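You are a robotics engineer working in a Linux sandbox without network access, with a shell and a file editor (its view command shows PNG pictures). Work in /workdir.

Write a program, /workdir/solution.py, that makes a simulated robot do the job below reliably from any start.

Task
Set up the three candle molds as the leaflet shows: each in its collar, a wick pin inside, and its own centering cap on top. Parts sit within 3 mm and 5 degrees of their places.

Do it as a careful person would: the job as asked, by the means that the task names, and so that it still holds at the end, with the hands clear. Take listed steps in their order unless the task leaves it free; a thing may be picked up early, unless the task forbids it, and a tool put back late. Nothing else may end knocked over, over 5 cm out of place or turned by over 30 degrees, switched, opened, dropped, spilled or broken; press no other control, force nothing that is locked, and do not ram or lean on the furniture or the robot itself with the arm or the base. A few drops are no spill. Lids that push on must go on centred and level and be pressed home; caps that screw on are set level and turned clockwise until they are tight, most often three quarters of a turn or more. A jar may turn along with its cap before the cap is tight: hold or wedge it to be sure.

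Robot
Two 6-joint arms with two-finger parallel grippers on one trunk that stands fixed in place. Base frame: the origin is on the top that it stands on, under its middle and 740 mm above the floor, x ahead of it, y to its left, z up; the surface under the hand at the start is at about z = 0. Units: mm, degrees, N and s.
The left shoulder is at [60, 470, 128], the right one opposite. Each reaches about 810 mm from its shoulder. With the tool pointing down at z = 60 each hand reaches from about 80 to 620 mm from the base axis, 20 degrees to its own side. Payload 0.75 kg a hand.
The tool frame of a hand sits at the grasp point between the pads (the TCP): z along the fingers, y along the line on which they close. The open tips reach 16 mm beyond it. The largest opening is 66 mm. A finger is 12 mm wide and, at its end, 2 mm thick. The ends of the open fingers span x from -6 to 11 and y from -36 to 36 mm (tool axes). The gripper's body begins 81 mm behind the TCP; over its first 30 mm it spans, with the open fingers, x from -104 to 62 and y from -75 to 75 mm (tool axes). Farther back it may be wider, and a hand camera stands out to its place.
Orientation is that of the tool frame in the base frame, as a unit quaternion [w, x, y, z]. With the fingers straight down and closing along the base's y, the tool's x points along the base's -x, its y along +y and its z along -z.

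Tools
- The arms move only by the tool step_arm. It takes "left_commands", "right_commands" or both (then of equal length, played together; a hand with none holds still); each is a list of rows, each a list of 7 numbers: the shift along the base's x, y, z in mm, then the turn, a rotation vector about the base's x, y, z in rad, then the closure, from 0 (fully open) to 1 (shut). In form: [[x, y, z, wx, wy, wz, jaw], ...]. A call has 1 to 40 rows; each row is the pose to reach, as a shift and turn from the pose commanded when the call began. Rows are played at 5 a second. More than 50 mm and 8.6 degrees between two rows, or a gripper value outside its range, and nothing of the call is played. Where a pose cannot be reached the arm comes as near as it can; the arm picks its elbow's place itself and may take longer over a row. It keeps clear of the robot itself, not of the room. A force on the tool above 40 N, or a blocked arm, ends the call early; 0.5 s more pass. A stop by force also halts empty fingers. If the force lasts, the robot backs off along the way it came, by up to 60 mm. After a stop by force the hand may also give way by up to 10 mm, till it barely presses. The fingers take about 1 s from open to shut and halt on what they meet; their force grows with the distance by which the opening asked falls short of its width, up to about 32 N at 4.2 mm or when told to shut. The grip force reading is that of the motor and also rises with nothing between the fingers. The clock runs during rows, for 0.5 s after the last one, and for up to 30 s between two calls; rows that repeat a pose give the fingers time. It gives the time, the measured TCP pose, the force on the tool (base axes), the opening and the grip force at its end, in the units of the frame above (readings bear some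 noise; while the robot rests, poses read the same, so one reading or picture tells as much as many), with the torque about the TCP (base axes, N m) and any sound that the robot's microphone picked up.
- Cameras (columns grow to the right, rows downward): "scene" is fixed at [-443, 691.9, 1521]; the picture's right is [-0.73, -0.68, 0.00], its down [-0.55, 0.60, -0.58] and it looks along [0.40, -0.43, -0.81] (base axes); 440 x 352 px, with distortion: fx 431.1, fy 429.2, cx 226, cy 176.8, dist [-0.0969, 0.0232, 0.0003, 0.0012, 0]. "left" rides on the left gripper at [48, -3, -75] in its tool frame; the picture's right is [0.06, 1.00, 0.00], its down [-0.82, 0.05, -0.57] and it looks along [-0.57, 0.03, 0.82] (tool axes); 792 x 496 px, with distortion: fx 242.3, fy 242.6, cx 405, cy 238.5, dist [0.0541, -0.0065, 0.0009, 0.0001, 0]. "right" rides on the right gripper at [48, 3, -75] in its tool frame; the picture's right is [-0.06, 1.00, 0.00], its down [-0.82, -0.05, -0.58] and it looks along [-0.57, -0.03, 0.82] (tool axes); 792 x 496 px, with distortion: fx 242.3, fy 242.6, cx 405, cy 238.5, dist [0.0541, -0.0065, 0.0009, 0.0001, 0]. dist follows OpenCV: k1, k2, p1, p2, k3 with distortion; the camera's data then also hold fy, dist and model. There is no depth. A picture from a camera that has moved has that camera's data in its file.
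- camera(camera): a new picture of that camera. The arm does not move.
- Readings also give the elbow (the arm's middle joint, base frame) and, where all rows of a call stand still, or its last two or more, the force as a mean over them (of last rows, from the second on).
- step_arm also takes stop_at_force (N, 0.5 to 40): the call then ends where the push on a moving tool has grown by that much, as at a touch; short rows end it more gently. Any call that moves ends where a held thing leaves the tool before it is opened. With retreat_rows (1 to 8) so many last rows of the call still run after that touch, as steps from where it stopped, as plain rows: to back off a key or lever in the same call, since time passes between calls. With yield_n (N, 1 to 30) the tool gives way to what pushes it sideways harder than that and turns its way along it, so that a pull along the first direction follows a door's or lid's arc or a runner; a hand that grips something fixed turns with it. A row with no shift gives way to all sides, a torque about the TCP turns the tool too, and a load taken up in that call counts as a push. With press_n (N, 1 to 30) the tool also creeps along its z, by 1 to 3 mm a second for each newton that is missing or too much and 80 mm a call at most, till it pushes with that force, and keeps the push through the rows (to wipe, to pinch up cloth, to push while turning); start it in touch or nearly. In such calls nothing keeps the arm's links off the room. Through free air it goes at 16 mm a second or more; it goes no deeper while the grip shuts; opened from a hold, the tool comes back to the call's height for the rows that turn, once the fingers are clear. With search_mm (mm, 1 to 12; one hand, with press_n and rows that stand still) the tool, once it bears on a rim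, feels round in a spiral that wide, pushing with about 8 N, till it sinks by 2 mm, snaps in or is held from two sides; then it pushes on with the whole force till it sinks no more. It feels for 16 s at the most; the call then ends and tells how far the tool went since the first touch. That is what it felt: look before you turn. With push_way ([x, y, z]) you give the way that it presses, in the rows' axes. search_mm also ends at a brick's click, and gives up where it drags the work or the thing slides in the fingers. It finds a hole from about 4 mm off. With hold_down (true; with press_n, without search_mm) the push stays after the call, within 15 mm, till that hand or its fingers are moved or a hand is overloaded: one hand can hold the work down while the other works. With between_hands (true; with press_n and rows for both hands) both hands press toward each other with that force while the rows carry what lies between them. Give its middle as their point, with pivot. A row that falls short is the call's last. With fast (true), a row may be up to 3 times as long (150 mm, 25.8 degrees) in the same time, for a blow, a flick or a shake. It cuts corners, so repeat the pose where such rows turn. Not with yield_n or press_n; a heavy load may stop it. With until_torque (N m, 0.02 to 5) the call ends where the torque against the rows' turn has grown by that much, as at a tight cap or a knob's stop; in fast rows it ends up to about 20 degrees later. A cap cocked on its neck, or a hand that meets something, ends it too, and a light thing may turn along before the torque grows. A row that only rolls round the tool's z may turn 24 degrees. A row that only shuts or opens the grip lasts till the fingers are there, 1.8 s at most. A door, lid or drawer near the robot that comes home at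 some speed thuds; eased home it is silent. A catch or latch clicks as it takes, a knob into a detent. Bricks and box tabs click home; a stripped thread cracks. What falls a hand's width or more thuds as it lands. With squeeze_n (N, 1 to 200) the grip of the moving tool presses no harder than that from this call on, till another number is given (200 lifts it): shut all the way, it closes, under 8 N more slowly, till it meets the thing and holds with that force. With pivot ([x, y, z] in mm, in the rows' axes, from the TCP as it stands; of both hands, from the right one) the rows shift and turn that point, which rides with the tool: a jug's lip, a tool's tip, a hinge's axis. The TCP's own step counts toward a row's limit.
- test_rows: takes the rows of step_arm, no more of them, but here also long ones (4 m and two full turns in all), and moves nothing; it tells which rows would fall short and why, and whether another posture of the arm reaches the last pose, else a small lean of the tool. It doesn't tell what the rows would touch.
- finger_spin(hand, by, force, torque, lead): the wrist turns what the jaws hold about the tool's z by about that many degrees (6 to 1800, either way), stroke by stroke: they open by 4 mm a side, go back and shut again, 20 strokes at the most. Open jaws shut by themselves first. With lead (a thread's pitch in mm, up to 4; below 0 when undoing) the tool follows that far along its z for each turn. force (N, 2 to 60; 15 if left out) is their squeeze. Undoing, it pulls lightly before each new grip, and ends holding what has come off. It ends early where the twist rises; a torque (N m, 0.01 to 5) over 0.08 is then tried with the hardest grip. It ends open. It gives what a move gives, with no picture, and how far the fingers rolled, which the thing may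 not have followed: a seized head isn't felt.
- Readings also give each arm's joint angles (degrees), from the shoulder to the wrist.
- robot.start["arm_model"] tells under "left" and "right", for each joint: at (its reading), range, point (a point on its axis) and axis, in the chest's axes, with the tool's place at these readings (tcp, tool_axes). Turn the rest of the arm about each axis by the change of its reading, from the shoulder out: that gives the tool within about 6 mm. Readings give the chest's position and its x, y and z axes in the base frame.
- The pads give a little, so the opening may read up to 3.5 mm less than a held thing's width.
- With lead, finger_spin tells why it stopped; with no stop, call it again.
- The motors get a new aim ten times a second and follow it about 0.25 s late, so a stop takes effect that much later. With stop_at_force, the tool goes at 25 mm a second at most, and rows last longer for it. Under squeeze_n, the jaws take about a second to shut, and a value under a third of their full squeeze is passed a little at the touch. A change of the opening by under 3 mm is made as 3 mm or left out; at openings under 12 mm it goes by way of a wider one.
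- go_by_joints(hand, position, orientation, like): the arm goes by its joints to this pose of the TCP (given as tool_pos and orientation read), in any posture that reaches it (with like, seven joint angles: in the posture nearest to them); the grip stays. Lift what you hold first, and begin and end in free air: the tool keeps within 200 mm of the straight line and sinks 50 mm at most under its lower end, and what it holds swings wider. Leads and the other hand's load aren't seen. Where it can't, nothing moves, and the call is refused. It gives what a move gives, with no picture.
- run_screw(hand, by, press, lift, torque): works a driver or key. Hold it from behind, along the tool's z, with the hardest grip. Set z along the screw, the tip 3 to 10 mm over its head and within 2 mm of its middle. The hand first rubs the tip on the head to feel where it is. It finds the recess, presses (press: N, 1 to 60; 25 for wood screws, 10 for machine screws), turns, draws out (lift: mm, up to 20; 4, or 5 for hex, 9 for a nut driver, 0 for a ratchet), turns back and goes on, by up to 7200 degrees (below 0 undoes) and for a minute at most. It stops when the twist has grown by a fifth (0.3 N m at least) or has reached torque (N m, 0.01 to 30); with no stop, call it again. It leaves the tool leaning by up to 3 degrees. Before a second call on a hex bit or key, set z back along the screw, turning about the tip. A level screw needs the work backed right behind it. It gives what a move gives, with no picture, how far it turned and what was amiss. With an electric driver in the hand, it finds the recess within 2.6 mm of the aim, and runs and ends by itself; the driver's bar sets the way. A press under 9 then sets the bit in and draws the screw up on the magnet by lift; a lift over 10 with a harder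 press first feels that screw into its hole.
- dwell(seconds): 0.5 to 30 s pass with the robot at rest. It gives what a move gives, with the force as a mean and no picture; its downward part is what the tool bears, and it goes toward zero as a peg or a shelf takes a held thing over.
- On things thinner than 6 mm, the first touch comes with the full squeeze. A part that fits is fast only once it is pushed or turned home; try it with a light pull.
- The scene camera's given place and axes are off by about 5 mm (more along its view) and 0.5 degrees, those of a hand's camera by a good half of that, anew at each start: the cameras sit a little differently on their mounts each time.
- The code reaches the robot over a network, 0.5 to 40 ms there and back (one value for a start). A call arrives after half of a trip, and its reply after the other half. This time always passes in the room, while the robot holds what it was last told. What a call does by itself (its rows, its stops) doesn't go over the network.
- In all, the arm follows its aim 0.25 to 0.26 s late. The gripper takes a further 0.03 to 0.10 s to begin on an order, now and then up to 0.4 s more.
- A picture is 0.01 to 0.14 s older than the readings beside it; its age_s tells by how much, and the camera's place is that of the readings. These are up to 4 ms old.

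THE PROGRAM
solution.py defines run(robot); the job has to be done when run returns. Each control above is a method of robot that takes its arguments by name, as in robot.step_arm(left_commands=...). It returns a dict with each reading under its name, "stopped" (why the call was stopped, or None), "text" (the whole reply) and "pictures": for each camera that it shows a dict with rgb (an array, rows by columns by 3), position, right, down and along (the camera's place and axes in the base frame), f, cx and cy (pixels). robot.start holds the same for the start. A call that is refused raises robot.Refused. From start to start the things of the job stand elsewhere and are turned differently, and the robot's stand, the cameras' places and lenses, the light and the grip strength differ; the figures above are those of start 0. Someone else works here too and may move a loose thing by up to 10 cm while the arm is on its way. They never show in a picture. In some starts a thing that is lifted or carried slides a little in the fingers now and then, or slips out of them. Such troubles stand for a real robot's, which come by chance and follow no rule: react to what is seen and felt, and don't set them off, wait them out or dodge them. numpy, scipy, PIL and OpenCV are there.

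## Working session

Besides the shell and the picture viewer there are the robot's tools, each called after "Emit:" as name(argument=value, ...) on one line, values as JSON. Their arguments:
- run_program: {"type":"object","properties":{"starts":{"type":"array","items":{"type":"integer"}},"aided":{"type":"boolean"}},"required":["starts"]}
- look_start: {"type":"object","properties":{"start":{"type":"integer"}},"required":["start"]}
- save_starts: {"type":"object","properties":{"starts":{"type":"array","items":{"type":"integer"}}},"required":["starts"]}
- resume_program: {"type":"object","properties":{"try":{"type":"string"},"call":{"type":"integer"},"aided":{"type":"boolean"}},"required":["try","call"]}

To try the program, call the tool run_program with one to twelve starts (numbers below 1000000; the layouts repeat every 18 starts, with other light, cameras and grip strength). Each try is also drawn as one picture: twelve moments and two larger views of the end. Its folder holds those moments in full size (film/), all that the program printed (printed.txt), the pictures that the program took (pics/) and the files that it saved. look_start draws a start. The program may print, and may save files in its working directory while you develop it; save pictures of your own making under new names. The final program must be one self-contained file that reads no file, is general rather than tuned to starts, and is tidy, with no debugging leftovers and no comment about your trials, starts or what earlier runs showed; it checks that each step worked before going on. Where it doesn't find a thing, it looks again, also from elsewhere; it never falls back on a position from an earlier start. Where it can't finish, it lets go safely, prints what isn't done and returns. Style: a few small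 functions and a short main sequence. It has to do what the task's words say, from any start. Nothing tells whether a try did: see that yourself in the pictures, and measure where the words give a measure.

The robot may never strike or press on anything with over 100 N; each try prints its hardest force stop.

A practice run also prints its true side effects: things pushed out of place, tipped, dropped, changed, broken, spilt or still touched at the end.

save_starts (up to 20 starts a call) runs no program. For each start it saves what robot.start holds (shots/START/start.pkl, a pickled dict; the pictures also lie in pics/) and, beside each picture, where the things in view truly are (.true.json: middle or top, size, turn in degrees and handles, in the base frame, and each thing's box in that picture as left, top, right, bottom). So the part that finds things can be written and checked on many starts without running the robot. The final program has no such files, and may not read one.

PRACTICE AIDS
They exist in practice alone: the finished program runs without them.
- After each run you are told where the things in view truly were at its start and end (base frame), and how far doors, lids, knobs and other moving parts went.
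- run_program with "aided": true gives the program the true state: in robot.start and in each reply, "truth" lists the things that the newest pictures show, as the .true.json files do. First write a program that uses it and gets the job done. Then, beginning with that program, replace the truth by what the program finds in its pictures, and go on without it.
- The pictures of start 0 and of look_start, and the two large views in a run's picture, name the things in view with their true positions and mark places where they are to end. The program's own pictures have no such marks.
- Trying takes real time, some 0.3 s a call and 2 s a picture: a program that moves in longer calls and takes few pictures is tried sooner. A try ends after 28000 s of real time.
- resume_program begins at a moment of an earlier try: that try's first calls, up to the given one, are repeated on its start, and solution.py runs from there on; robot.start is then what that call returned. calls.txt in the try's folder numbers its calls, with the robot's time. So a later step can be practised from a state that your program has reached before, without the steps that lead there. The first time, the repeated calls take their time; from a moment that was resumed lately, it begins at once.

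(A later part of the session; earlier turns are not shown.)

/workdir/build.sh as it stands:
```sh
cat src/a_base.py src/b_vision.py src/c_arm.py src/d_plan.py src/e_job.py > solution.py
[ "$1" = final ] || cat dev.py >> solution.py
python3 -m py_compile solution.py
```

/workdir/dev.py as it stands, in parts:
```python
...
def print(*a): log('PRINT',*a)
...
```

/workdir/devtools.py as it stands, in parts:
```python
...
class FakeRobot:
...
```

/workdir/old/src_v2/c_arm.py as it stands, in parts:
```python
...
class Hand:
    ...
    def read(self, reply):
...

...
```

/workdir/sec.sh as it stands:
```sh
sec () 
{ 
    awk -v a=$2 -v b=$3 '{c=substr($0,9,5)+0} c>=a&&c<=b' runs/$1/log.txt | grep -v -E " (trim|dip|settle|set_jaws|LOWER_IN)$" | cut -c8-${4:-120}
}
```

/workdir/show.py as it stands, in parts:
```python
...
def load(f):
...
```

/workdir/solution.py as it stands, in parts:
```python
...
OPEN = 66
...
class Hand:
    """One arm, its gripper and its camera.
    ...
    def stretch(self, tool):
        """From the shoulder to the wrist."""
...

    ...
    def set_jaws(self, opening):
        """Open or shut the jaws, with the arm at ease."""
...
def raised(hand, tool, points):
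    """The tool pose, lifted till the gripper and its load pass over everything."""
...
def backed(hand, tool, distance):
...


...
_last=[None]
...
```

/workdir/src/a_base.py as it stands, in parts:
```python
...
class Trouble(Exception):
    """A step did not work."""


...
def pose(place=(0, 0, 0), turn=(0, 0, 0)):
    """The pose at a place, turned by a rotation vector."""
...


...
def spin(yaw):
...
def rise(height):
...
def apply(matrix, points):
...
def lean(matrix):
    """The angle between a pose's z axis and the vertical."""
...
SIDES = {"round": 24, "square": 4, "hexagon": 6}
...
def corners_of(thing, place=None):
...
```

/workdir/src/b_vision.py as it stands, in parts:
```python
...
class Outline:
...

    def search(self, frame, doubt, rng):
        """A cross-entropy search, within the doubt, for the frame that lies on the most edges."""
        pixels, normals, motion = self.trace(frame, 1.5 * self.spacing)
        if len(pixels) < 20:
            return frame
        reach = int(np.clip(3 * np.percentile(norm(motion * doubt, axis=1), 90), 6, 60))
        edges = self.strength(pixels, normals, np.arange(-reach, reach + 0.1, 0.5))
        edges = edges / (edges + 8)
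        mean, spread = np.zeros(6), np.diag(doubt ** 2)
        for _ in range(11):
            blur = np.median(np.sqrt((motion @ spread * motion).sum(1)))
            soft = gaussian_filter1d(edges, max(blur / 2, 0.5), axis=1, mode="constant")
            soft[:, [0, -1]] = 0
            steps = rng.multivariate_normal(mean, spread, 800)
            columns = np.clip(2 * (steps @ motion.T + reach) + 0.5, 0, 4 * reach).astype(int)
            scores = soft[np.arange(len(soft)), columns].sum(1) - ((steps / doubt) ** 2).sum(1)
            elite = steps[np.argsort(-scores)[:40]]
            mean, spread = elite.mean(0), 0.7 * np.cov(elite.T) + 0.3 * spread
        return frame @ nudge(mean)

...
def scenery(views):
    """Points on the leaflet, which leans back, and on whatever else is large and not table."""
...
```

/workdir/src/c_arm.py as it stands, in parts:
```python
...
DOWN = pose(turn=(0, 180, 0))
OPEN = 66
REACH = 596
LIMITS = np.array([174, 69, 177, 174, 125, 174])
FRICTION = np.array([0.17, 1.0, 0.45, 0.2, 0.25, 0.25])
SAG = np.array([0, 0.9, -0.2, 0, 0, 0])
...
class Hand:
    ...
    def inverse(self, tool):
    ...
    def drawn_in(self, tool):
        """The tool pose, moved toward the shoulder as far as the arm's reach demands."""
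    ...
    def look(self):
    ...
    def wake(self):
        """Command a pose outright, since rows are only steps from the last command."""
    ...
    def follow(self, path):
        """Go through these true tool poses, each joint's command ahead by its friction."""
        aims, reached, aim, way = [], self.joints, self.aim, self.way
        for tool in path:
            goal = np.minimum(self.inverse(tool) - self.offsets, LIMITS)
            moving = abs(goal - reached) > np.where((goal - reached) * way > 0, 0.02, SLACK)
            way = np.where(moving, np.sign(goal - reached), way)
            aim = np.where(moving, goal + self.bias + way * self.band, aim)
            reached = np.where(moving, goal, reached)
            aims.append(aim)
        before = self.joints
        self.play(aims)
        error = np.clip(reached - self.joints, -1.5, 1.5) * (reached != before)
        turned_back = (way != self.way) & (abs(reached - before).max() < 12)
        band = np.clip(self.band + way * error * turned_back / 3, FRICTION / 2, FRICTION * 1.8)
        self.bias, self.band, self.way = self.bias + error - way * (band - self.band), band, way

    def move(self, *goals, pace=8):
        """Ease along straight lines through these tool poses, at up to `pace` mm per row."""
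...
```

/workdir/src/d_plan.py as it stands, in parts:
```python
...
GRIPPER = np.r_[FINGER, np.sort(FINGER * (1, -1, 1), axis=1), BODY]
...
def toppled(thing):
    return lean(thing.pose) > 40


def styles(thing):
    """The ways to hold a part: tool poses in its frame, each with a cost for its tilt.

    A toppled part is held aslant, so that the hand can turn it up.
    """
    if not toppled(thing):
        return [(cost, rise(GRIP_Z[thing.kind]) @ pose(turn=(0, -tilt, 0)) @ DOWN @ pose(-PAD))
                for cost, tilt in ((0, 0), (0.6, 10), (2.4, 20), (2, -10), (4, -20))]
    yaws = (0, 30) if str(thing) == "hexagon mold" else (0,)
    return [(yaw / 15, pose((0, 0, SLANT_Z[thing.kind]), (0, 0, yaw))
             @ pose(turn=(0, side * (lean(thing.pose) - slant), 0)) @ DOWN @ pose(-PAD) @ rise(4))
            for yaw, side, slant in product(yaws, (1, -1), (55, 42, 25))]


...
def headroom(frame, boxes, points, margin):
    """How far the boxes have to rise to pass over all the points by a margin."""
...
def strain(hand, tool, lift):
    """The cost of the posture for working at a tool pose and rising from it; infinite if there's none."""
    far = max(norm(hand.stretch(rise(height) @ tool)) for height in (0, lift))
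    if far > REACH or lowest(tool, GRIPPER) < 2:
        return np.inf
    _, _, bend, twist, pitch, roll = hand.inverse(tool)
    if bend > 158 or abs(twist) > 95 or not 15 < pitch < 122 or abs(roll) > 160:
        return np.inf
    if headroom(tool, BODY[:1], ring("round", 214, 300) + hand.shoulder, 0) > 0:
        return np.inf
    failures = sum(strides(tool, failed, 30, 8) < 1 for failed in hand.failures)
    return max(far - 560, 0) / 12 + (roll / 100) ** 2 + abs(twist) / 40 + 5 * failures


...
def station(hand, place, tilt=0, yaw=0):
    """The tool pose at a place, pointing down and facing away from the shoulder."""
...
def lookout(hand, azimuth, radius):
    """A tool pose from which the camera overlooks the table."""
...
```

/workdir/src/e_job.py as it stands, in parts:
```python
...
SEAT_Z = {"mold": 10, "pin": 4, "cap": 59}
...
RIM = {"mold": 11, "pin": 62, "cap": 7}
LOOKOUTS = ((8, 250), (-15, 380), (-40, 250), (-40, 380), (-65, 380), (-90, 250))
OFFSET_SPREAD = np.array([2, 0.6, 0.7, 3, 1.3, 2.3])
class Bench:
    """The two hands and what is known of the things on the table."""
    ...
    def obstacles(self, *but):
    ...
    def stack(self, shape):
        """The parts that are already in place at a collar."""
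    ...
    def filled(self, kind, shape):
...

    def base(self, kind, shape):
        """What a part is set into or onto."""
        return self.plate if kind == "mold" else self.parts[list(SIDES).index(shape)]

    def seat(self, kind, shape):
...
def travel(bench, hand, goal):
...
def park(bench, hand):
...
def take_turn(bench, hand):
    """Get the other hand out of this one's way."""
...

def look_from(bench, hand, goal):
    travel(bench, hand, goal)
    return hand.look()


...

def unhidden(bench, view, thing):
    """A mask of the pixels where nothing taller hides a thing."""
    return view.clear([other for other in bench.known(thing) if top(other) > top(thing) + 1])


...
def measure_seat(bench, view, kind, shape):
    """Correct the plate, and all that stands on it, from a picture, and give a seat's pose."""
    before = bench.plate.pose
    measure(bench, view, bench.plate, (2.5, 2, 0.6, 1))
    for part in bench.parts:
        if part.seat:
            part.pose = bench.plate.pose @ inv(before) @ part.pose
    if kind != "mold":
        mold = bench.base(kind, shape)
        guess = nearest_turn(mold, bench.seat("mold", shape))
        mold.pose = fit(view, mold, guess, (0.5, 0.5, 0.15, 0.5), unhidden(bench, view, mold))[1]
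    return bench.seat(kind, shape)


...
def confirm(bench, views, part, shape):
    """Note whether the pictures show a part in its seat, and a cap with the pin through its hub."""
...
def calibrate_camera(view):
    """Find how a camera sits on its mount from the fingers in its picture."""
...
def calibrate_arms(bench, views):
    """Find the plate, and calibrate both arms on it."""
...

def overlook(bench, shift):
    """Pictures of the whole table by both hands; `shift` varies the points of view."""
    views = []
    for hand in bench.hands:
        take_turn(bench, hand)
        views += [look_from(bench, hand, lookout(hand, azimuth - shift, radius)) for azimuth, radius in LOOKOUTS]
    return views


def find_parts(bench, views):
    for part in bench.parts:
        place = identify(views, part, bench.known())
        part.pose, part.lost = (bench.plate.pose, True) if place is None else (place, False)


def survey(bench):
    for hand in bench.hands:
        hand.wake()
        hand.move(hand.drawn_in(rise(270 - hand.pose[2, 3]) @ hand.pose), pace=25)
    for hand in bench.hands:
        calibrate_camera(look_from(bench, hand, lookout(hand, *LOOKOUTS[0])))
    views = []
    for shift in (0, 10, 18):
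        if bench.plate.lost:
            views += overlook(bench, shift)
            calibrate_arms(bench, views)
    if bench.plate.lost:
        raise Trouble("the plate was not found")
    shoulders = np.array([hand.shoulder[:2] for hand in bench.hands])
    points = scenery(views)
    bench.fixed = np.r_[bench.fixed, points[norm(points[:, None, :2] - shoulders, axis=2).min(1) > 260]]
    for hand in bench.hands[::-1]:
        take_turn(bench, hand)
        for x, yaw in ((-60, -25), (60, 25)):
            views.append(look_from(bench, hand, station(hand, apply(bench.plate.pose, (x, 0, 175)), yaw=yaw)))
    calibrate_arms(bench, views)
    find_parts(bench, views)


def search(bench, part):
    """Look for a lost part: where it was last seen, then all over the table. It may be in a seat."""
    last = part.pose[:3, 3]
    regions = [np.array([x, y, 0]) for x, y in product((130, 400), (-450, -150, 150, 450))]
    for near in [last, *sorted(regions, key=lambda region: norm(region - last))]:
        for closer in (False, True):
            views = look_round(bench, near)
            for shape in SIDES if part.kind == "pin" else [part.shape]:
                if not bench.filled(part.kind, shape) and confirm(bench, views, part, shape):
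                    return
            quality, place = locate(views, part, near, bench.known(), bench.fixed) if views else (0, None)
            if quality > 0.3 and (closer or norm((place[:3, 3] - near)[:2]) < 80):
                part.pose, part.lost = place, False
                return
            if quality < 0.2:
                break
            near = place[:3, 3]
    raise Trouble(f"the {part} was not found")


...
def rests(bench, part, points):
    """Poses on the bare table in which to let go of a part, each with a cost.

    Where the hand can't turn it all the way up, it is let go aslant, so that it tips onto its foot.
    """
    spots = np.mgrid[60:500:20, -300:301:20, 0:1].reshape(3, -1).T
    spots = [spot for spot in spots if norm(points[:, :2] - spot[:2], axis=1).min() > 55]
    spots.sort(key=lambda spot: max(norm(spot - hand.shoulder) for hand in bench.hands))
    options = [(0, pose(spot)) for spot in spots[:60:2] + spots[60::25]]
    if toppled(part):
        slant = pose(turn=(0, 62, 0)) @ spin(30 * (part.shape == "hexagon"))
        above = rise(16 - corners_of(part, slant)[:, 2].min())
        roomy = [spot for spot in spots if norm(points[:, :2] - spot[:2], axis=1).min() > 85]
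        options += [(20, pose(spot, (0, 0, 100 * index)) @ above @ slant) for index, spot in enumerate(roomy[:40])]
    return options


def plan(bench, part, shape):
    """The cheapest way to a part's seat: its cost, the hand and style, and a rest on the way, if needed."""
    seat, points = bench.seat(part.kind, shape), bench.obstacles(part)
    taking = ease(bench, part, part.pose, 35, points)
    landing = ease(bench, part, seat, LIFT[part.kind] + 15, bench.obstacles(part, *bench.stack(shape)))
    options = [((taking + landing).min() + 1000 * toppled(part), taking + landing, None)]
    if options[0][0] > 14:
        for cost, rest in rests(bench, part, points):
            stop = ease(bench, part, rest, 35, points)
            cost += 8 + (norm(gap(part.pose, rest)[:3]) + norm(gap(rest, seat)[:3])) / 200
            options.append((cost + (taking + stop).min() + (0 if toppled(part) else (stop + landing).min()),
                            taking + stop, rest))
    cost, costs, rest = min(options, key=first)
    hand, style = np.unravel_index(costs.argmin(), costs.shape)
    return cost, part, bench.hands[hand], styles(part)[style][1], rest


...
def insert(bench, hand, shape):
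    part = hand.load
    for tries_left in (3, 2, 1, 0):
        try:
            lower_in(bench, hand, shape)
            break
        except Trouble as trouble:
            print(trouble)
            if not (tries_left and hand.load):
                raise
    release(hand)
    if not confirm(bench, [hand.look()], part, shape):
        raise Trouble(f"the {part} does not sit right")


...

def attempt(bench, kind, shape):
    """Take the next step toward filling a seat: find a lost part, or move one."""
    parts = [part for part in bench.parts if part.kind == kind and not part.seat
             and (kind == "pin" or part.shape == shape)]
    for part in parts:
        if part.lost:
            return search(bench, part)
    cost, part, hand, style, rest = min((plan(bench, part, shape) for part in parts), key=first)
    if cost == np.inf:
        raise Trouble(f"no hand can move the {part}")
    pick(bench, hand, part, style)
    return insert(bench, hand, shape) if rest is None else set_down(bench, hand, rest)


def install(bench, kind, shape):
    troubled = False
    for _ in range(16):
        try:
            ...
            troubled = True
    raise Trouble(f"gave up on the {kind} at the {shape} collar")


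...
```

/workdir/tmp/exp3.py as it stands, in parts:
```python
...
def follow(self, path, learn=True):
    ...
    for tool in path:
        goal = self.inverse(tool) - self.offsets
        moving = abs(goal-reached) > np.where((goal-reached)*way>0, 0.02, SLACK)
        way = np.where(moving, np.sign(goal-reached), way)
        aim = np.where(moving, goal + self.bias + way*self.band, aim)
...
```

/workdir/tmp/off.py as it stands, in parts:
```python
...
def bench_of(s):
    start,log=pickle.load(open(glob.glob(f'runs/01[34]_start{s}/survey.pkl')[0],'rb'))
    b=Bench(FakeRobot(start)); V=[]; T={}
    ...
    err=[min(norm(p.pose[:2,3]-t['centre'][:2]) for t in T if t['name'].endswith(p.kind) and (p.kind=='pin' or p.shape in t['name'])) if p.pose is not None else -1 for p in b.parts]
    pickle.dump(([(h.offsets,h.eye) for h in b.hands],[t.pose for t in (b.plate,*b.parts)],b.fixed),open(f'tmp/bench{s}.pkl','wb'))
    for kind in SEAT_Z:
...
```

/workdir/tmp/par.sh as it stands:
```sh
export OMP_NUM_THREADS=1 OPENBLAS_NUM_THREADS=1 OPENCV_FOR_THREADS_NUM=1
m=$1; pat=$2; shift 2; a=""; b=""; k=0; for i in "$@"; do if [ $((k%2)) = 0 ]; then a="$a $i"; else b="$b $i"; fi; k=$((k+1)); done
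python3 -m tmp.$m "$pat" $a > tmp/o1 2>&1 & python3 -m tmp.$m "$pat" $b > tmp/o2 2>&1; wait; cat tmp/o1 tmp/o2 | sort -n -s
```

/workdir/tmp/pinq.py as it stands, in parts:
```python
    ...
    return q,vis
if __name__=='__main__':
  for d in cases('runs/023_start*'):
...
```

```bash
cd /workdir; python3 - <<'E'
exec(open('tmp/ed.py').read()) if False else None
open('tmp/ed.py','w').write('''def sub(s,a,b):
    assert s.count(a)>=1,a
    return s.replace(a,b)
def between(s,a,b,new):
    i=s.index(a); j=s.index(b,i) if b else len(s)
    return s[:i]+new+s[j:]
class F:
    def __init__(f,n): f.n=n if '.' in n else 'src/'+dict(a='a_base',b='b_vision',c='c_arm',d='d_plan',e='e_job')[n]+'.py'; f.s=open(f.n).read()
    def sub(f,a,b): f.s=sub(f.s,a,b); open(f.n,'w').write(f.s); return f
    def between(f,a,b,new): f.s=between(f.s,a,b,new); open(f.n,'w').write(f.s); return f
''')
exec(open('tmp/ed.py').read())
F('a').sub('''    """A step did not work."""
''','''    """A step did not work, but may when it is tried again."""


class GiveUp(Exception):
    """The job can't be finished."""
''')
e=F('e')
e.between('def look_from','def unhidden','''def look_from(bench, hand, goals):
    """Pictures from those of these tool poses that the hand gets to."""
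    views = []
    for goal in goals:
        with suppress(Trouble):
            take_turn(bench, hand)
            travel(bench, hand, goal)
            views.append(hand.look())
    return views


def look_round(bench, place):
    """Pictures of a place from all round it, by the nearer hand as far as it can."""
    views = []
    for hand in sorted(bench.hands, key=lambda hand: norm((place - hand.shoulder)[:2])):
        tools = [hand.drawn_in(station(hand, place * (1, 1, 0) + (0, 0, 215), yaw=yaw) @ pose((0, 110 * side, 0)))
                 for yaw, side in ((-60, 1), (0, 1), (60, 1), (60, -1), (0, -1), (-60, -1))]
        if len(views) < 5:
            views += look_from(bench, hand, [tool for tool in tools if strain(hand, tool, -1) < np.inf
                                             and headroom(tool, GRIPPER, bench.fixed, 25) < 0])
    return views


''')
e.between('def overlook','def find_parts','')
e.between('def survey','def search','''def survey(bench):
    """Calibrate cameras and arms, and find the plate, the parts and what stands in the way."""
    for hand in bench.hands:
        hand.wake()
        hand.move(hand.drawn_in(rise(270 - hand.pose[2, 3]) @ hand.pose), pace=25)
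    for hand in bench.hands:
        park(bench, hand)
        calibrate_camera(hand.look())
    views = []
    for shift in (0, 10, 18):
        if bench.plate.lost:
            for hand in bench.hands:
                views += look_from(bench, hand, [lookout(hand, angle - shift, radius) for angle, radius in LOOKOUTS])
            calibrate_arms(bench, views)
    if bench.plate.lost:
        raise GiveUp("the plate was not found")
    points, shoulders = scenery(views), np.array([hand.shoulder[:2] for hand in bench.hands])
    bench.fixed = np.r_[bench.fixed, points[norm(points[:, None, :2] - shoulders, axis=2).min(1) > 260]]
    for hand in bench.hands[::-1]:
        views += look_from(bench, hand, [station(hand, apply(bench.plate.pose, (x, 0, 175)), yaw=yaw)
                                         for x, yaw in ((-60, -25), (60, 25))])
    calibrate_arms(bench, views)
    find_parts(bench, views)


''')
e.sub('''    def base(self, kind, shape):''','''    def vacancies(self, part):
        """The collars at which a part would be the next to go in."""
        return [shape for shape in (SIDES if part.kind == "pin" else [part.shape])
                if not part.seat and len(self.stack(shape)) == list(SEAT_Z).index(part.kind)]

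    def base(self, kind, shape):''')
e.sub('''            for shape in SIDES if part.kind == "pin" else [part.shape]:
                if not bench.filled(part.kind, shape) and confirm(bench, views, part, shape):
                    return
''','''            if any(confirm(bench, views, part, shape) for shape in bench.vacancies(part)):
                return
''')
e.sub('raise Trouble(f"the {part} was not found")','raise GiveUp(f"the {part} was not found")')
e.sub('raise Trouble(f"no hand','raise GiveUp(f"no hand').sub('raise Trouble(f"gave up','raise GiveUp(f"gave up')
e.between('    parts = [part for part in bench.parts if part.kind == kind and not','    cost, part, hand, style, rest = min','''    for part in bench.parts:
        if part.lost:
            return search(bench, part)
    parts = [part for part in bench.parts if shape in bench.vacancies(part)]
''')
e.sub('''    except Trouble as trouble:
        print(trouble)
    withdraw''','''    except (Trouble, GiveUp) as trouble:
        print(trouble)
    withdraw''')
e.sub("def attempt(bench, kind, shape):","def attempt(bench, shape):").sub("attempt(bench, kind, shape)","attempt(bench, shape)")
E
sh build.sh; cat > tmp/top.py <<'E'
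from tmp.off import *
def bench_pk(s):
    start,log=pickle.load(open(glob.glob(f'runs/01[34]_start{s}/survey.pkl')[0],'rb'))
    b=Bench(FakeRobot(start)); H,P,b.fixed=pickle.load(open(f'tmp/bench{s}.pkl','rb'))
    for t,p in zip((b.plate,*b.parts),P): t.pose=p; t.lost=False
    return b
if __name__=='__main__':
  for s in map(int,sys.argv[2:]):
    rng=np.random.default_rng(s); out=[]; t0=time.time()
    for idx in (0,1,2,3,6,7,8):
        b=bench_pk(s); p=b.parts[idx]
        for q in b.parts[:3*(idx//3)]:
            sh=list(SIDES)[b.parts.index(q)%3]; q.pose=b.seat(q.kind,sh); q.seat=sh
        L={'mold':90,'pin':100.8,'cap':180}[p.kind]; pts=b.obstacles(p)
        while True:
            R=spin(rng.uniform(0,360))@pose(turn=(0,L,0))@spin(30*(p.shape=='hexagon'))
            R=rise(-corners_of(p,R)[:,2].min())@R
            place=pose(b.plate.pose[:3,3]*(1,1,0)+np.r_[rng.uniform(-230,230,2),0])@R; c=corners_of(p,place)
            if norm(pts[:,None,:2]-c[:,:2],axis=2).min()>12 and place[0,3]>0 and norm(pts[:,:2]-c.mean(0)[:2],axis=1).min()>42: break
        p.pose=place; cost,_,h,st,rest=plan(b,p,list(SIDES)[idx%3])
        out.append(f"{p.shape[0]}{p.kind[0]}:{cost:.0f}/{lean(st@DOWN):.0f}>{None if rest is None else round(lean(rest))}"+('' if cost<np.inf else f'@{place[0,3]:.0f},{place[1,3]:.0f}'))
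    print(s,*out,f'{time.time()-t0:.0f}s',flush=True)
E
sh tmp/par.sh top x $(seq 18 29)
```

```text
18 rm:15/48>0 sm:inf/35>None@428,133 hm:33/65>62 rp:32/76>62 rc:inf/125>None@80,-130 sc:inf/125>None@425,-120 hc:inf/125>None@171,-15 39s
19 rm:20/65>0 sm:14/65>0 hm:17/48>0 rp:inf/46>None@398,-200 rc:inf/125>None@94,-236 sc:inf/125>None@64,-236 hc:inf/125>None@333,-212 38s
20 rm:41/65>62 sm:14/48>0 hm:inf/35>None@501,-134 rp:23/59>0 rc:inf/125>None@400,-128 sc:inf/125>None@212,33 hc:inf/125>None@97,-60 43s
21 rm:16/48>0 sm:inf/35>None@165,152 hm:17/65>0 rp:29/76>62 rc:inf/125>None@277,-157 sc:inf/125>None@161,176 hc:inf/125>None@153,138 41s
22 rm:15/65>0 sm:14/48>0 hm:15/48>0 rp:15/59>0 rc:inf/125>None@404,-71 sc:inf/125>None@173,140 hc:inf/125>None@173,-200 39s
23 rm:16/65>0 sm:15/48>0 hm:20/65>0 rp:30/76>62 rc:inf/125>None@249,-100 sc:inf/125>None@294,18 hc:inf/125>None@392,-16 32s
24 rm:18/65>0 sm:17/65>0 hm:inf/35>None@90,141 rp:30/76>62 rc:inf/125>None@337,-100 sc:inf/125>None@367,22 hc:inf/125>None@333,-184 37s
25 rm:17/65>0 sm:inf/35>None@60,259 hm:inf/35>None@35,-116 rp:inf/46>None@3,155 rc:inf/125>None@293,174 sc:inf/125>None@204,264 hc:inf/125>None@263,73 37s
26 rm:17/35>0 sm:18/48>0 hm:36/65>62 rp:34/76>62 rc:inf/125>None@259,-269 sc:inf/125>None@390,105 hc:inf/125>None@167,-14 48s
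27 rm:17/65>0 sm:39/65>62 hm:18/65>0 rp:34/76>62 rc:inf/125>None@362,-118 sc:inf/125>None@461,-235 hc:inf/125>None@176,172 39s
28 rm:18/48>0 sm:14/65>0 hm:18/65>0 rp:18/59>0 rc:inf/125>None@290,60 sc:inf/125>None@194,275 hc:inf/125>None@13,285 35s
29 rm:13/65>0 sm:40/65>62 hm:inf/35>None@180,-53 rp:15/46>0 rc:inf/125>None@353,12 sc:inf/125>None@214,-6 hc:inf/125>None@131,-298 36s
```

```bash
cd /workdir; python3 - <<'E'
exec(open('tmp/ed.py').read())
F('c').sub("LIMITS = np.array([174, 69, 177, 174, 125, 174])\n","").sub("            goal = np.minimum(self.inverse(tool) - self.offsets, LIMITS)\n","            goal = self.inverse(tool) - self.offsets\n            goal[4] = min(goal[4], PITCH_LIMIT)\n").sub("REACH = 596\n","REACH = 596\nPITCH_LIMIT = 124\n")
F('d').sub("(55, 42, 25))","(53, 42, 25, 5))").sub("15 < pitch < 122","15 < pitch < PITCH_LIMIT - 2")
F('e').between('''    Where the hand can't turn it all''','def plan','''    A toppled part may also be let go aslant, so that it tips onto its foot, or be laid down anew.
    """
    spots = np.mgrid[60:500:20, -300:301:20, 0:1].reshape(3, -1).T
    spots = sorted(spots, key=lambda spot: max(norm(spot - hand.shoulder) for hand in bench.hands))
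    room = KDTree(points[:, :2]).query(np.array(spots)[:, :2])[0]
    tight, roomy = (np.compress(room > least, spots, 0) for least in (55, 80))
    options = [(0, pose(spot)) for spot in (*tight[:60:2], *tight[60::25])]
    for cost, angle, height in SLANTS[part.kind] * toppled(part):
        slant = pose(turn=(0, angle, 0)) @ spin(30 * (part.shape == "hexagon"))
        slant = rise(height - corners_of(part, slant)[:, 2].min()) @ slant
        options += [(cost, pose(spot, (0, 0, 100 * index)) @ slant) for index, spot in enumerate(roomy[:120:3])]
    return options


''').sub('LOOKOUTS = ','SLANTS = {"mold": ((5, 18, 4), (25, 90, 4)), "pin": ((5, 18, 4), (25, 95, 4)), "cap": ((5, 30, 5), (15, 64, 20))}\nLOOKOUTS = ')
F('d').sub("return lean(thing.pose) > 40","return bool(lean(thing.pose) > 40)")
E
sh build.sh; sh tmp/par.sh top x $(seq 18 29)
```

```text
18 rm:15/48>0 sm:23/85>18 hm:20/65>18 rp:20/76>18 rc:32/138>64 sc:31/138>64 hc:inf/127>None@171,-15 47s
19 rm:19/65>18 sm:14/65>0 hm:17/48>0 rp:35/96>95 rc:30/138>64 sc:32/138>64 hc:inf/127>None@333,-212 43s
20 rm:20/85>18 sm:14/48>0 hm:80/85>90 rp:18/76>18 rc:31/138>64 sc:inf/127>None@212,33 hc:inf/127>None@97,-60 52s
21 rm:16/48>0 sm:21/85>18 hm:17/65>0 rp:34/96>95 rc:30/138>64 sc:32/138>64 hc:inf/127>None@153,138 50s
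22 rm:15/65>0 sm:14/48>0 hm:15/48>0 rp:15/59>0 rc:30/138>64 sc:32/138>64 hc:inf/127>None@173,-200 48s
23 rm:15/65>18 sm:15/48>0 hm:18/65>18 rp:19/76>18 rc:29/138>64 sc:33/138>64 hc:inf/127>None@392,-16 41s
24 rm:18/65>0 sm:17/65>0 hm:42/85>90 rp:20/76>18 rc:31/138>64 sc:33/138>64 hc:inf/127>None@333,-184 39s
25 rm:17/65>0 sm:inf/37>None@60,259 hm:inf/37>None@35,-116 rp:45/96>95 rc:32/138>64 sc:33/138>64 hc:inf/127>None@263,73 46s
26 rm:17/37>0 sm:18/48>0 hm:22/65>18 rp:35/96>95 rc:31/138>64 sc:35/138>64 hc:inf/127>None@167,-14 48s
27 rm:15/65>18 sm:25/85>18 hm:18/65>0 rp:36/96>95 rc:32/138>64 sc:34/138>64 hc:inf/127>None@176,172 46s
28 rm:18/48>0 sm:14/65>0 hm:18/65>0 rp:18/59>0 rc:30/138>64 sc:32/138>64 hc:inf/127>None@13,285 41s
29 rm:13/65>0 sm:23/85>18 hm:inf/37>None@180,-53 rp:15/48>0 rc:30/138>64 sc:35/138>64 hc:inf/127>None@131,-298 40s
```

```bash
cd /workdir; python3 - <<'E'
exec(open('tmp/ed.py').read())
F('e').sub('spin(30 * (part.shape == "hexagon"))','spin(30 * (str(part) == "hexagon mold"))')
E
cat > tmp/exp_drop3.py <<'E'

_rng=np.random.default_rng(_K); _todo={(k,list(SIDES)[(_K+i)%3]) for i,k in enumerate(SEAT_Z)}; _ins=insert; _data=[]; _loc=locate; _lk=Hand.look
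def _lk2(self):
    v=_lk(self); v.truth=_last[0]; return v
Hand.look=_lk2
def locate(V,part,near,known,fixed):
    _data.append(dict(part=(part.kind,part.shape),last=pose(near),shots=[dict(n=v.n,cam=v.pose,eye=v.hand.eye,opening=v.opening,truth=v.truth) for v in V],fixed=fixed,known=[(t.kind,t.shape,t.pose,t.seat) for t in known]))
    _pk.dump(_data,open('drops.pkl','wb')); return _loc(V,part,near,known,fixed)
def insert(bench,hand,shape):
    part=hand.load
    if (part.kind,shape) not in _todo: return _ins(bench,hand,shape)
    _todo.discard((part.kind,shape)); pts=bench.obstacles(part); opts=[]
    for _ in range(300):
        p=np.r_[_rng.uniform(120,450),_rng.uniform(-300,300),30]; A={'mold':75,'pin':70,'cap':115}[part.kind]
        if norm(pts[:,:2]-p[:2],axis=1).min()<50: continue
        t=raised(hand,station(hand,p,A,_rng.uniform(0,360))@spin(_rng.choice([0,180])),pts); j=hand.inverse(t)
        if abs(j[3])<125 and 30<j[4]<118 and abs(j[5])<150 and 250<norm(hand.stretch(t))<560: opts.append((t[2,3],t))
    try: travel(bench,hand,min(opts,key=first)[1])
    finally: hand.set_jaws(OPEN); hand.load=None
    hand.move(backed(hand,hand.pose,40),pace=12); travel(bench,hand,lookout(hand,*LOOKOUTS[1]))
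    raise Trouble('forced drop')
E
sh build.sh; cat tmp/exp_drop3.py >> solution.py
```

```text
(no output)
```

Emit:
run_program(starts=[73,74,75,76], aided=true)

```text
start 73: the program ran to its end; ended at 742 s after 360 calls; force stops 0; side effects: none; picture: runs/024_start73/film.png
truly, at the start (base frame, mm): pouring plate middle [240.0, -35.0, 11.0], turned -99.0 degrees; round mold middle [433.0, -184.0, 33.0], turned -48.0 degrees; wick pin middle [410.0, -3.0, 51.0], turned -151.0 degrees; round centering cap middle [301.0, 190.0, 8.0], turned -90.0 degrees; square mold middle [286.0, -274.0, 33.0], turned -5.0 degrees; wick pin middle [113.0, 351.0, 51.0], turned -124.0 degrees; square centering cap middle [190.0, 214.0, 8.0], turned -108.0 degrees; hexagon mold middle [397.0, -91.0, 33.0], turned 144.0 degrees; wick pin middle [119.0, 85.0, 51.0], turned 92.0 degrees; hexagon centering cap middle [424.0, 162.0, 8.0], turned -9.0 degrees; leaflet middle [620.0, -107.0, 133.0], turned -100.0 degrees
truly, at the end (base frame, mm): pouring plate middle [240.0, -35.0, 11.0], turned -99.0 degrees; round mold middle [255.0, 64.0, 43.0], turned -75.0 degrees; wick pin middle [239.0, -34.0, 65.0], turned -144.0 degrees; round centering cap middle [301.0, 190.0, 8.0], turned -90.0 degrees; square mold middle [239.0, -34.0, 43.0], turned -99.0 degrees; wick pin middle [422.0, 20.0, 51.0], turned -21.0 degrees; square centering cap middle [190.0, 214.0, 8.0], turned -108.0 degrees; hexagon mold middle [224.0, -134.0, 43.0], turned 141.0 degrees; wick pin middle [255.0, 65.0, 65.0], turned 67.0 degrees; hexagon centering cap middle [424.0, 162.0, 8.0], turned -9.0 degrees

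start 74: the program ran to its end; ended at 890 s after 396 calls; force stops 0; side effects: none; picture: runs/024_start74/film.png
truly, at the start (base frame, mm): pouring plate middle [306.0, 58.0, 11.0], turned -89.0 degrees; round mold middle [340.0, -349.0, 33.0], turned 130.0 degrees; wick pin middle [176.0, 188.0, 51.0], turned 164.0 degrees; round centering cap middle [218.0, 313.0, 8.0], turned -155.0 degrees; square mold middle [419.0, -57.0, 33.0], turned -130.0 degrees; wick pin middle [311.0, 419.0, 51.0], turned -117.0 degrees; square centering cap middle [119.0, 41.0, 8.0], turned 160.0 degrees; hexagon mold middle [299.0, -212.0, 33.0], turned 172.0 degrees; wick pin middle [210.0, -152.0, 51.0], turned 174.0 degrees; hexagon centering cap middle [412.0, 312.0, 8.0], turned 137.0 degrees; leaflet middle [638.0, 41.0, 133.0], turned -70.0 degrees
truly, at the end (base frame, mm): pouring plate middle [306.0, 58.0, 11.0], turned -89.0 degrees; round mold middle [305.0, 158.0, 43.0], turned -107.0 degrees; wick pin middle [305.0, 158.0, 65.0], turned -106.0 degrees; round centering cap middle [218.0, 313.0, 8.0], turned -155.0 degrees; square mold middle [307.0, 58.0, 43.0], turned 1.0 degrees; wick pin middle [129.0, -65.0, 11.0], turned 168.0 degrees; square centering cap middle [119.0, 41.0, 8.0], turned 160.0 degrees; hexagon mold middle [307.0, -43.0, 43.0], turned 91.0 degrees; wick pin middle [307.0, 57.0, 65.0], turned -171.0 degrees; hexagon centering cap middle [412.0, 312.0, 8.0], turned 137.0 degrees

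start 75: the program ran to its end; ended at 910 s after 470 calls; force stops 0; side effects: none; picture: runs/024_start75/film.png
truly, at the start (base frame, mm): pouring plate middle [304.0, 71.0, 11.0], turned 84.0 degrees; round mold middle [295.0, -428.0, 33.0], turned 129.0 degrees; wick pin middle [140.0, 208.0, 51.0], turned 88.0 degrees; round centering cap middle [466.0, 268.0, 8.0], turned 67.0 degrees; square mold middle [441.0, -41.0, 33.0], turned 126.0 degrees; wick pin middle [433.0, 63.0, 51.0], turned -43.0 degrees; square centering cap middle [239.0, 487.0, 8.0], turned 99.0 degrees; hexagon mold middle [234.0, -341.0, 33.0], turned 58.0 degrees; wick pin middle [175.0, 24.0, 51.0], turned -6.0 degrees; hexagon centering cap middle [110.0, 311.0, 8.0], turned -20.0 degrees; leaflet middle [628.0, -112.0, 133.0], turned -93.0 degrees
truly, at the end (base frame, mm): pouring plate middle [304.0, 71.0, 11.0], turned 84.0 degrees; round mold middle [293.0, -28.0, 43.0], turned 122.0 degrees; wick pin middle [315.0, 171.0, 65.0], turned 54.0 degrees; round centering cap middle [293.0, -28.0, 77.0], turned 39.0 degrees; square mold middle [304.0, 71.0, 43.0], turned -96.0 degrees; wick pin middle [305.0, 72.0, 65.0], turned -75.0 degrees; square centering cap middle [305.0, 71.0, 77.0], turned -6.0 degrees; hexagon mold middle [315.0, 171.0, 43.0], turned 84.0 degrees; wick pin middle [293.0, -28.0, 65.0], turned -67.0 degrees; hexagon centering cap middle [392.0, 148.0, 13.0], turned 56.0 degrees

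start 76: the program ran to its end; ended at 930 s after 487 calls; force stops 0; side effects: none; picture: runs/024_start76/film.png
truly, at the start (base frame, mm): pouring plate middle [215.0, -23.0, 11.0], turned -131.0 degrees; round mold middle [251.0, -446.0, 33.0], turned 141.0 degrees; wick pin middle [494.0, 133.0, 51.0], turned 104.0 degrees; round centering cap middle [307.0, 266.0, 8.0], turned -141.0 degrees; square mold middle [401.0, -276.0, 33.0], turned 54.0 degrees; wick pin middle [144.0, 203.0, 51.0], turned 130.0 degrees; square centering cap middle [424.0, 301.0, 8.0], turned -98.0 degrees; hexagon mold middle [423.0, -83.0, 33.0], turned -97.0 degrees; wick pin middle [408.0, 86.0, 51.0], turned 132.0 degrees; hexagon centering cap middle [179.0, 335.0, 8.0], turned 57.0 degrees; leaflet middle [670.0, 61.0, 133.0], turned -79.0 degrees
truly, at the end (base frame, mm): pouring plate middle [215.0, -23.0, 11.0], turned -131.0 degrees; round mold middle [281.0, 53.0, 43.0], turned -139.0 degrees; wick pin middle [149.0, -99.0, 65.0], turned -34.0 degrees; round centering cap middle [281.0, 53.0, 77.0], turned -86.0 degrees; square mold middle [215.0, -22.0, 43.0], turned -131.0 degrees; wick pin middle [281.0, 53.0, 65.0], turned 176.0 degrees; square centering cap middle [215.0, -22.0, 77.0], turned -131.0 degrees; hexagon mold middle [149.0, -98.0, 43.0], turned -11.0 degrees; wick pin middle [214.0, -22.0, 65.0], turned 118.0 degrees; hexagon centering cap middle [149.0, -99.0, 77.0], turned 169.0 degrees
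```

```bash
cd /workdir; cat > flow.sh <<'E'
# flow.sh RUN : coarse story of a run
grep -E "PRINT|SEARCH|LOCATE|SET_DOWN|INSERT|PICK|INSPECT|FREE|Error|-> [0-9.]+ \[|!!" runs/$1/log.txt | grep -v -E "LOCATE$|FREE \w+ None" | sed -E 's/^ *[0-9.]+ //; s/ +/ /g; s/\.[0-9]([] ])/\1/g' | cut -c1-${2:-110}
E
for s in 73 74; do echo == $s; sh flow.sh 024_start$s | awk '/forced/{p=1} p'| grep -v -E "INSERT" | head -40; done
```

```text
== 73
c87 PRINT forced drop
c87 SEARCH square mold [ 353 -172 41]
c99 -> 0.56 [ 350 -178 20] 88.04 (18s)
c99 PICK right square mold [ 350 -178 20]
c108 SET_DOWN right square mold [ 120. -260. 0.]
c118 PICK right square mold [ 120 -263. -1]
c149 PICK right hexagon mold [402 -92 -1]
c174 PICK left pin [123 83 0]
c206 PICK left pin [416 -3 -0. ]
c234 PICK left pin [116 349 -0]
c243 SET_DOWN left pin [140. 40. 0.]
c253 PICK right pin [140 40 -0]
c269 PRINT forced drop
c269 SEARCH pin [394. -48 43]
c281 -> 0.67 [390 -78 19] 101.43 (20s)
c281 PICK right pin [390 -78 19]
c283 PRINT the pin is not where it should be
c285 SEARCH pin [390 -78 19]
c297 -> 0.33 [ 491 -289 20] 101.51 (15s)
c309 -> 0.44 [ 488 -298 18] 82.94 (15s)
c309 PICK right pin [ 488 -298 18]
c313 PRINT the pin is not where it should be
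c315 SEARCH pin [ 494 -301 18]
c325 -> 0.45 [ 492 -295 20] 93.60 (14s)
c325 PICK right pin [ 492 -295 20]
c335 PRINT the fingers missed the pin
c337 SEARCH pin [ 496. -300 26]
c347 -> 0.25 [ 606 -338 59] 125.07 (11s)
c359 -> 0.35 [ 636 -334 49] 117.94 (15s)
c359 PRINT no hand can move the pin
c360 PRINT Not in place: pin, round cap, square cap, hexagon cap
== 74
c160 PRINT forced drop
c160 SEARCH hexagon mold [ 361 -133 44]
c170 -> 0.70 [ 387 -180 23] 89.69 (13s)
c170 PICK right hexagon mold [ 387 -180 23]
c179 SET_DOWN right hexagon mold [ 260. -260. 0.]
c189 PICK right hexagon mold [ 258 -262 -2]
c216 PICK left pin [312 419 0]
c232 PRINT forced drop
c232 SEARCH pin [ 112 -144 41]
c248 -> 0.27 [ -27 -143. 42. ] 102.11 (23s)
c253 -> 0.11 [-62 -68 29] 102.68 (6s)
c268 -> 0.27 [ -23 -145 42] 103.62 (19s)
c273 -> 0.09 [ -60 -395 46] 115.85 (6s)
c285 -> 0.31 [ 610 -191 16. ] 53.49 (24s)
c304 -> 0.35 [ 659 -170 18] 75.41 (20s)
c304 PICK left pin [177. 187 0. ]
c332 PICK right pin [ 212 -152 -0]
c365 PICK right pin [ 659 -170 18]
c381 PRINT the fingers missed the pin
c383 SEARCH pin [ 664 -172 19]
c395 -> 0.40 [ 665 -179 16] 97.50 (19s)
c395 PRINT no hand can move the pin
c396 PRINT Not in place: pin, round cap, square cap, hexagon cap
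```

```bash
cd /workdir; . ./sec.sh; sec 024_start73 269 300 130 | grep -v -E "fit (plate|hexagon mold)|CONFIRM" | head -40; sec 024_start74 232 250 130 | grep -v -E "fit (plate|\w+ mold)|CONFIRM" | head -20;  for s in 75 76; do echo == $s; sh flow.sh 024_start$s | awk '/forced/{p=1} p'| grep -v -E "INSERT" | grep -A5 -E "PRINT" | grep -v "^--"| head -60; done
```

```text
c269 PRINT forced drop
c269 FREE left None
c269 FREE right None
c269 SEARCH pin [394.  -48.9  43.1]
c271   [pic 66 right ] wick pin [375.0, -125.0, 11.0] t101 y157.0
c273   [pic 67 right ] wick pin [375.0, -125.0, 11.0] t101 y157.0
c275   [pic 68 right ] wick pin [375.0, -125.0, 11.0] t101 y157.0
c277   [pic 69 right ] wick pin [375.0, -125.0, 11.0] t101 y157.0
c279   [pic 70 right ] wick pin [375.0, -125.0, 11.0] t101 y157.0
c281   [pic 71 right ] wick pin [375.0, -125.0, 11.0] t101 y157.0
c281     fit pin  hexagon q 0.01 [ 0.  -0.1 -0.   0.   0.  -0. ]
c281     fit pin  hexagon q 0.01 [ 0.   0.1 -0.  -0.   0.   0. ]
c281     -> None (1s)
c281   LOCATE
c281     -> 0.67 [390.3 -78.5  19.5] 101.43 (20s)
c281   -> (34s)
c281 PLAN pin hexagon
c281   -> 14.85 right 59.43 (array([380., -40.,   0.]), 0) (17s)
c281 PICK right pin [390.3 -78.5  19.5]
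c283   [pic 72 right ] 
c283   fit pin   q 0.02 [-0.7  0.5  0.1 -0.1  0.1 -0.5]
c283   fit pin   q 0.02 [-0.9  0.6  0.2 -0.6  0.2 -0.3]
c283   TROUBLE the pin is not where it should be
c283 PRINT the pin is not where it should be
c283 FREE left None
c283 FREE right None
c285 SEARCH pin [390.3 -78.5  19.5]
c287   [pic 73 right ] 
c289   [pic 74 right ] 
c291   [pic 75 right ] 
c293   [pic 76 right ] 
c295   [pic 77 right ] 
c297   [pic 78 right ] 
c297     fit pin  hexagon q 0.02 [ 0.2  0.5 -0.  -0.1  0.   0. ]
c297     -> None (1s)
c297   LOCATE
c297     -> 0.33 [ 491.7 -289.7   20.3] 101.51 (15s)
c299   [pic 79 right ] 
c232 PRINT forced drop
c232 FREE left None
c232 FREE right None
c232 SEARCH pin [ 112.1 -144.6   41.8]
c235   [pic 64 right ] wick pin [129.0, -65.0, 11.0] t101 y168.0
c237   [pic 65 right ] wick pin [129.0, -65.0, 11.0] t101 y168.0
c239   [pic 66 right ] wick pin [129.0, -65.0, 11.0] t101 y168.0
c241   [pic 67 right ] wick pin [129.0, -65.0, 11.0] t101 y168.0
c244   [pic 68 left ] wick pin [129.0, -65.0, 11.0] t101 y168.0
c246   [pic 69 left ] wick pin [129.0, -65.0, 11.0] t101 y168.0
c248   [pic 70 left ] wick pin [129.0, -65.0, 11.0] t101 y168.0
c248     fit pin  round q 0.01 [-0.2  0.   0.  -0.  -0.   0. ]
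c248     -> None (0s)
c248     fit pin  square q 0.08 [ 0.5 -0.3  0.   0.1  0.1 -0. ]
c248     fit pin  square q 0.13 [-1.   0.4  0.  -0.1 -0.2 -0. ]
c248     fit pin  square q 0.02 [ 0.3 -0.4  0.1  0.1  0.1  0. ]
c248     fit pin  square q 0.00 [ 0. -0.  0.  0.  0. -0.]
c248     -> None (1s)
c248     fit pin  hexagon q 0.05 [-0.1 -0.1 -0.1  0.  -0.  -0. ]
c248     fit pin  hexagon q 0.07 [-0.2 -0.2 -0.1  0.  -0.  -0. ]
== 75
c58 PRINT forced drop
c58 SEARCH round mold [ 183 -101 42]
c68 -> 0.54 [ 215 -123 25] 91.84 (12s)
c68 PICK right round mold [ 215 -123 25]
c77 SET_DOWN right round mold [ 140. -180. 0.]
c87 PICK right round mold [ 137 -181 -1]
c127 PRINT the plate is not where it should be
c129 PRINT the plate is not where it should be
c131 PRINT the plate is not where it should be
c133 PRINT the plate is not where it should be
c133 PRINT the plate is not where it should be
c133 FREE right square mold
c133 SET_DOWN right square mold [160. -60. 0.]
c141 PICK left square mold [159 -60 1]
c168 PICK right hexagon mold [ 238 -339 0]
c179 SET_DOWN right hexagon mold [180. -80. 0.]
c266 PRINT forced drop
c266 SEARCH pin [ 335 -190 40]
c279 -> 0.56 [ 300 -190 20] 100.81 (16s)
c279 PICK left pin [434 67 0. ]
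c310 PICK left pin [ 300 -190 20]
c319 SET_DOWN left pin [140. 100. 0.]
c383 PRINT the round cap did not go all the way down
c404 PICK left square cap [234 488 -0]
c429 PICK left hexagon cap [108 311 -0]
c442 !! heard: thud
c445 PRINT forced drop
c445 SEARCH hexagon cap [408 54 172]
c457 -> 0.49 [394. 149 21] 168.91 (22s)
c469 -> 0.45 [394 150 22. ] 167.61 (29s)
c469 PRINT no hand can move the hexagon cap
c470 PRINT Not in place: hexagon cap
== 76
c87 PRINT forced drop
c87 SEARCH square mold [ 301 -145 44]
c99 -> 0.59 [ 309 -163. 21] 90.90 (18s)
c99 PICK right square mold [ 309 -163. 21]
c108 SET_DOWN right square mold [ 220. -200. 0.]
c118 PICK right square mold [ 217 -200 1. ]
c249 PRINT forced drop
c249 SEARCH pin [62 90 85. ]
c258 -> 0.65 [121 118 22] 101.53 (9s)
c258 PICK left pin [121 118 22]
c268 SET_DOWN left pin [120. 100. 0.]
c279 PICK right pin [121. 100 0]
c329 PRINT forced drop
c329 SEARCH round cap [401 -2 130]
c342 -> 0.62 [362 8 17] 178.60 (23s)
c342 PICK right round cap [362 8 17]
c351 SET_DOWN right round cap [ 300. -120. 44]
c358 SEARCH round cap [ 300 -121. 46]
c487 PRINT All three molds are set up.
```

```bash
cd /workdir; . ./sec.sh; sec 024_start75 121 129 130 | head; python3 show.py 024_start73 74 77 024_start74 65 69 024_start75 $(grep -E "c127 .*pic" runs/024_start75/log.txt | sed -E 's/.*pic ([0-9]+).*/\1/') 024_start74 $(grep -E "c304 .*pic" runs/024_start74/log.txt | sed -E 's/.*pic ([0-9]+).*/\1/') -r; python3 -c "
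import cv2; a=cv2.imread('tmp/a.png'); cv2.imwrite('tmp/a.png',cv2.resize(a,None,fx=.85,fy=.85,interpolation=cv2.INTER_AREA))"
```

```text
c121   settled [-0.3  1.1  1.8  0.2  0.  -0.2]
c122   settled [ 1.   1.   0.4  0.3 -0.  -0.1]
c125   [pic 39 right ] 
c125   fit square mold held  q 0.46 [ 0.5  0.7 -0.1  0.4  0.   0. ]
c125   fit square mold held  q 0.46 [-0. -0.  0.  0. -0. -0.]
c125   -> width 45.10 (8s)
c125 INSERT right square mold square
c127     [pic 40 right ] 
c127     fit square mold held  q 0.44 [ 0.1 -0.2  0.3  0.1  0.1 -0. ]
c127     fit square mold held  q 0.44 [-0.   0.  -0.   0.  -0.   0.1]
```

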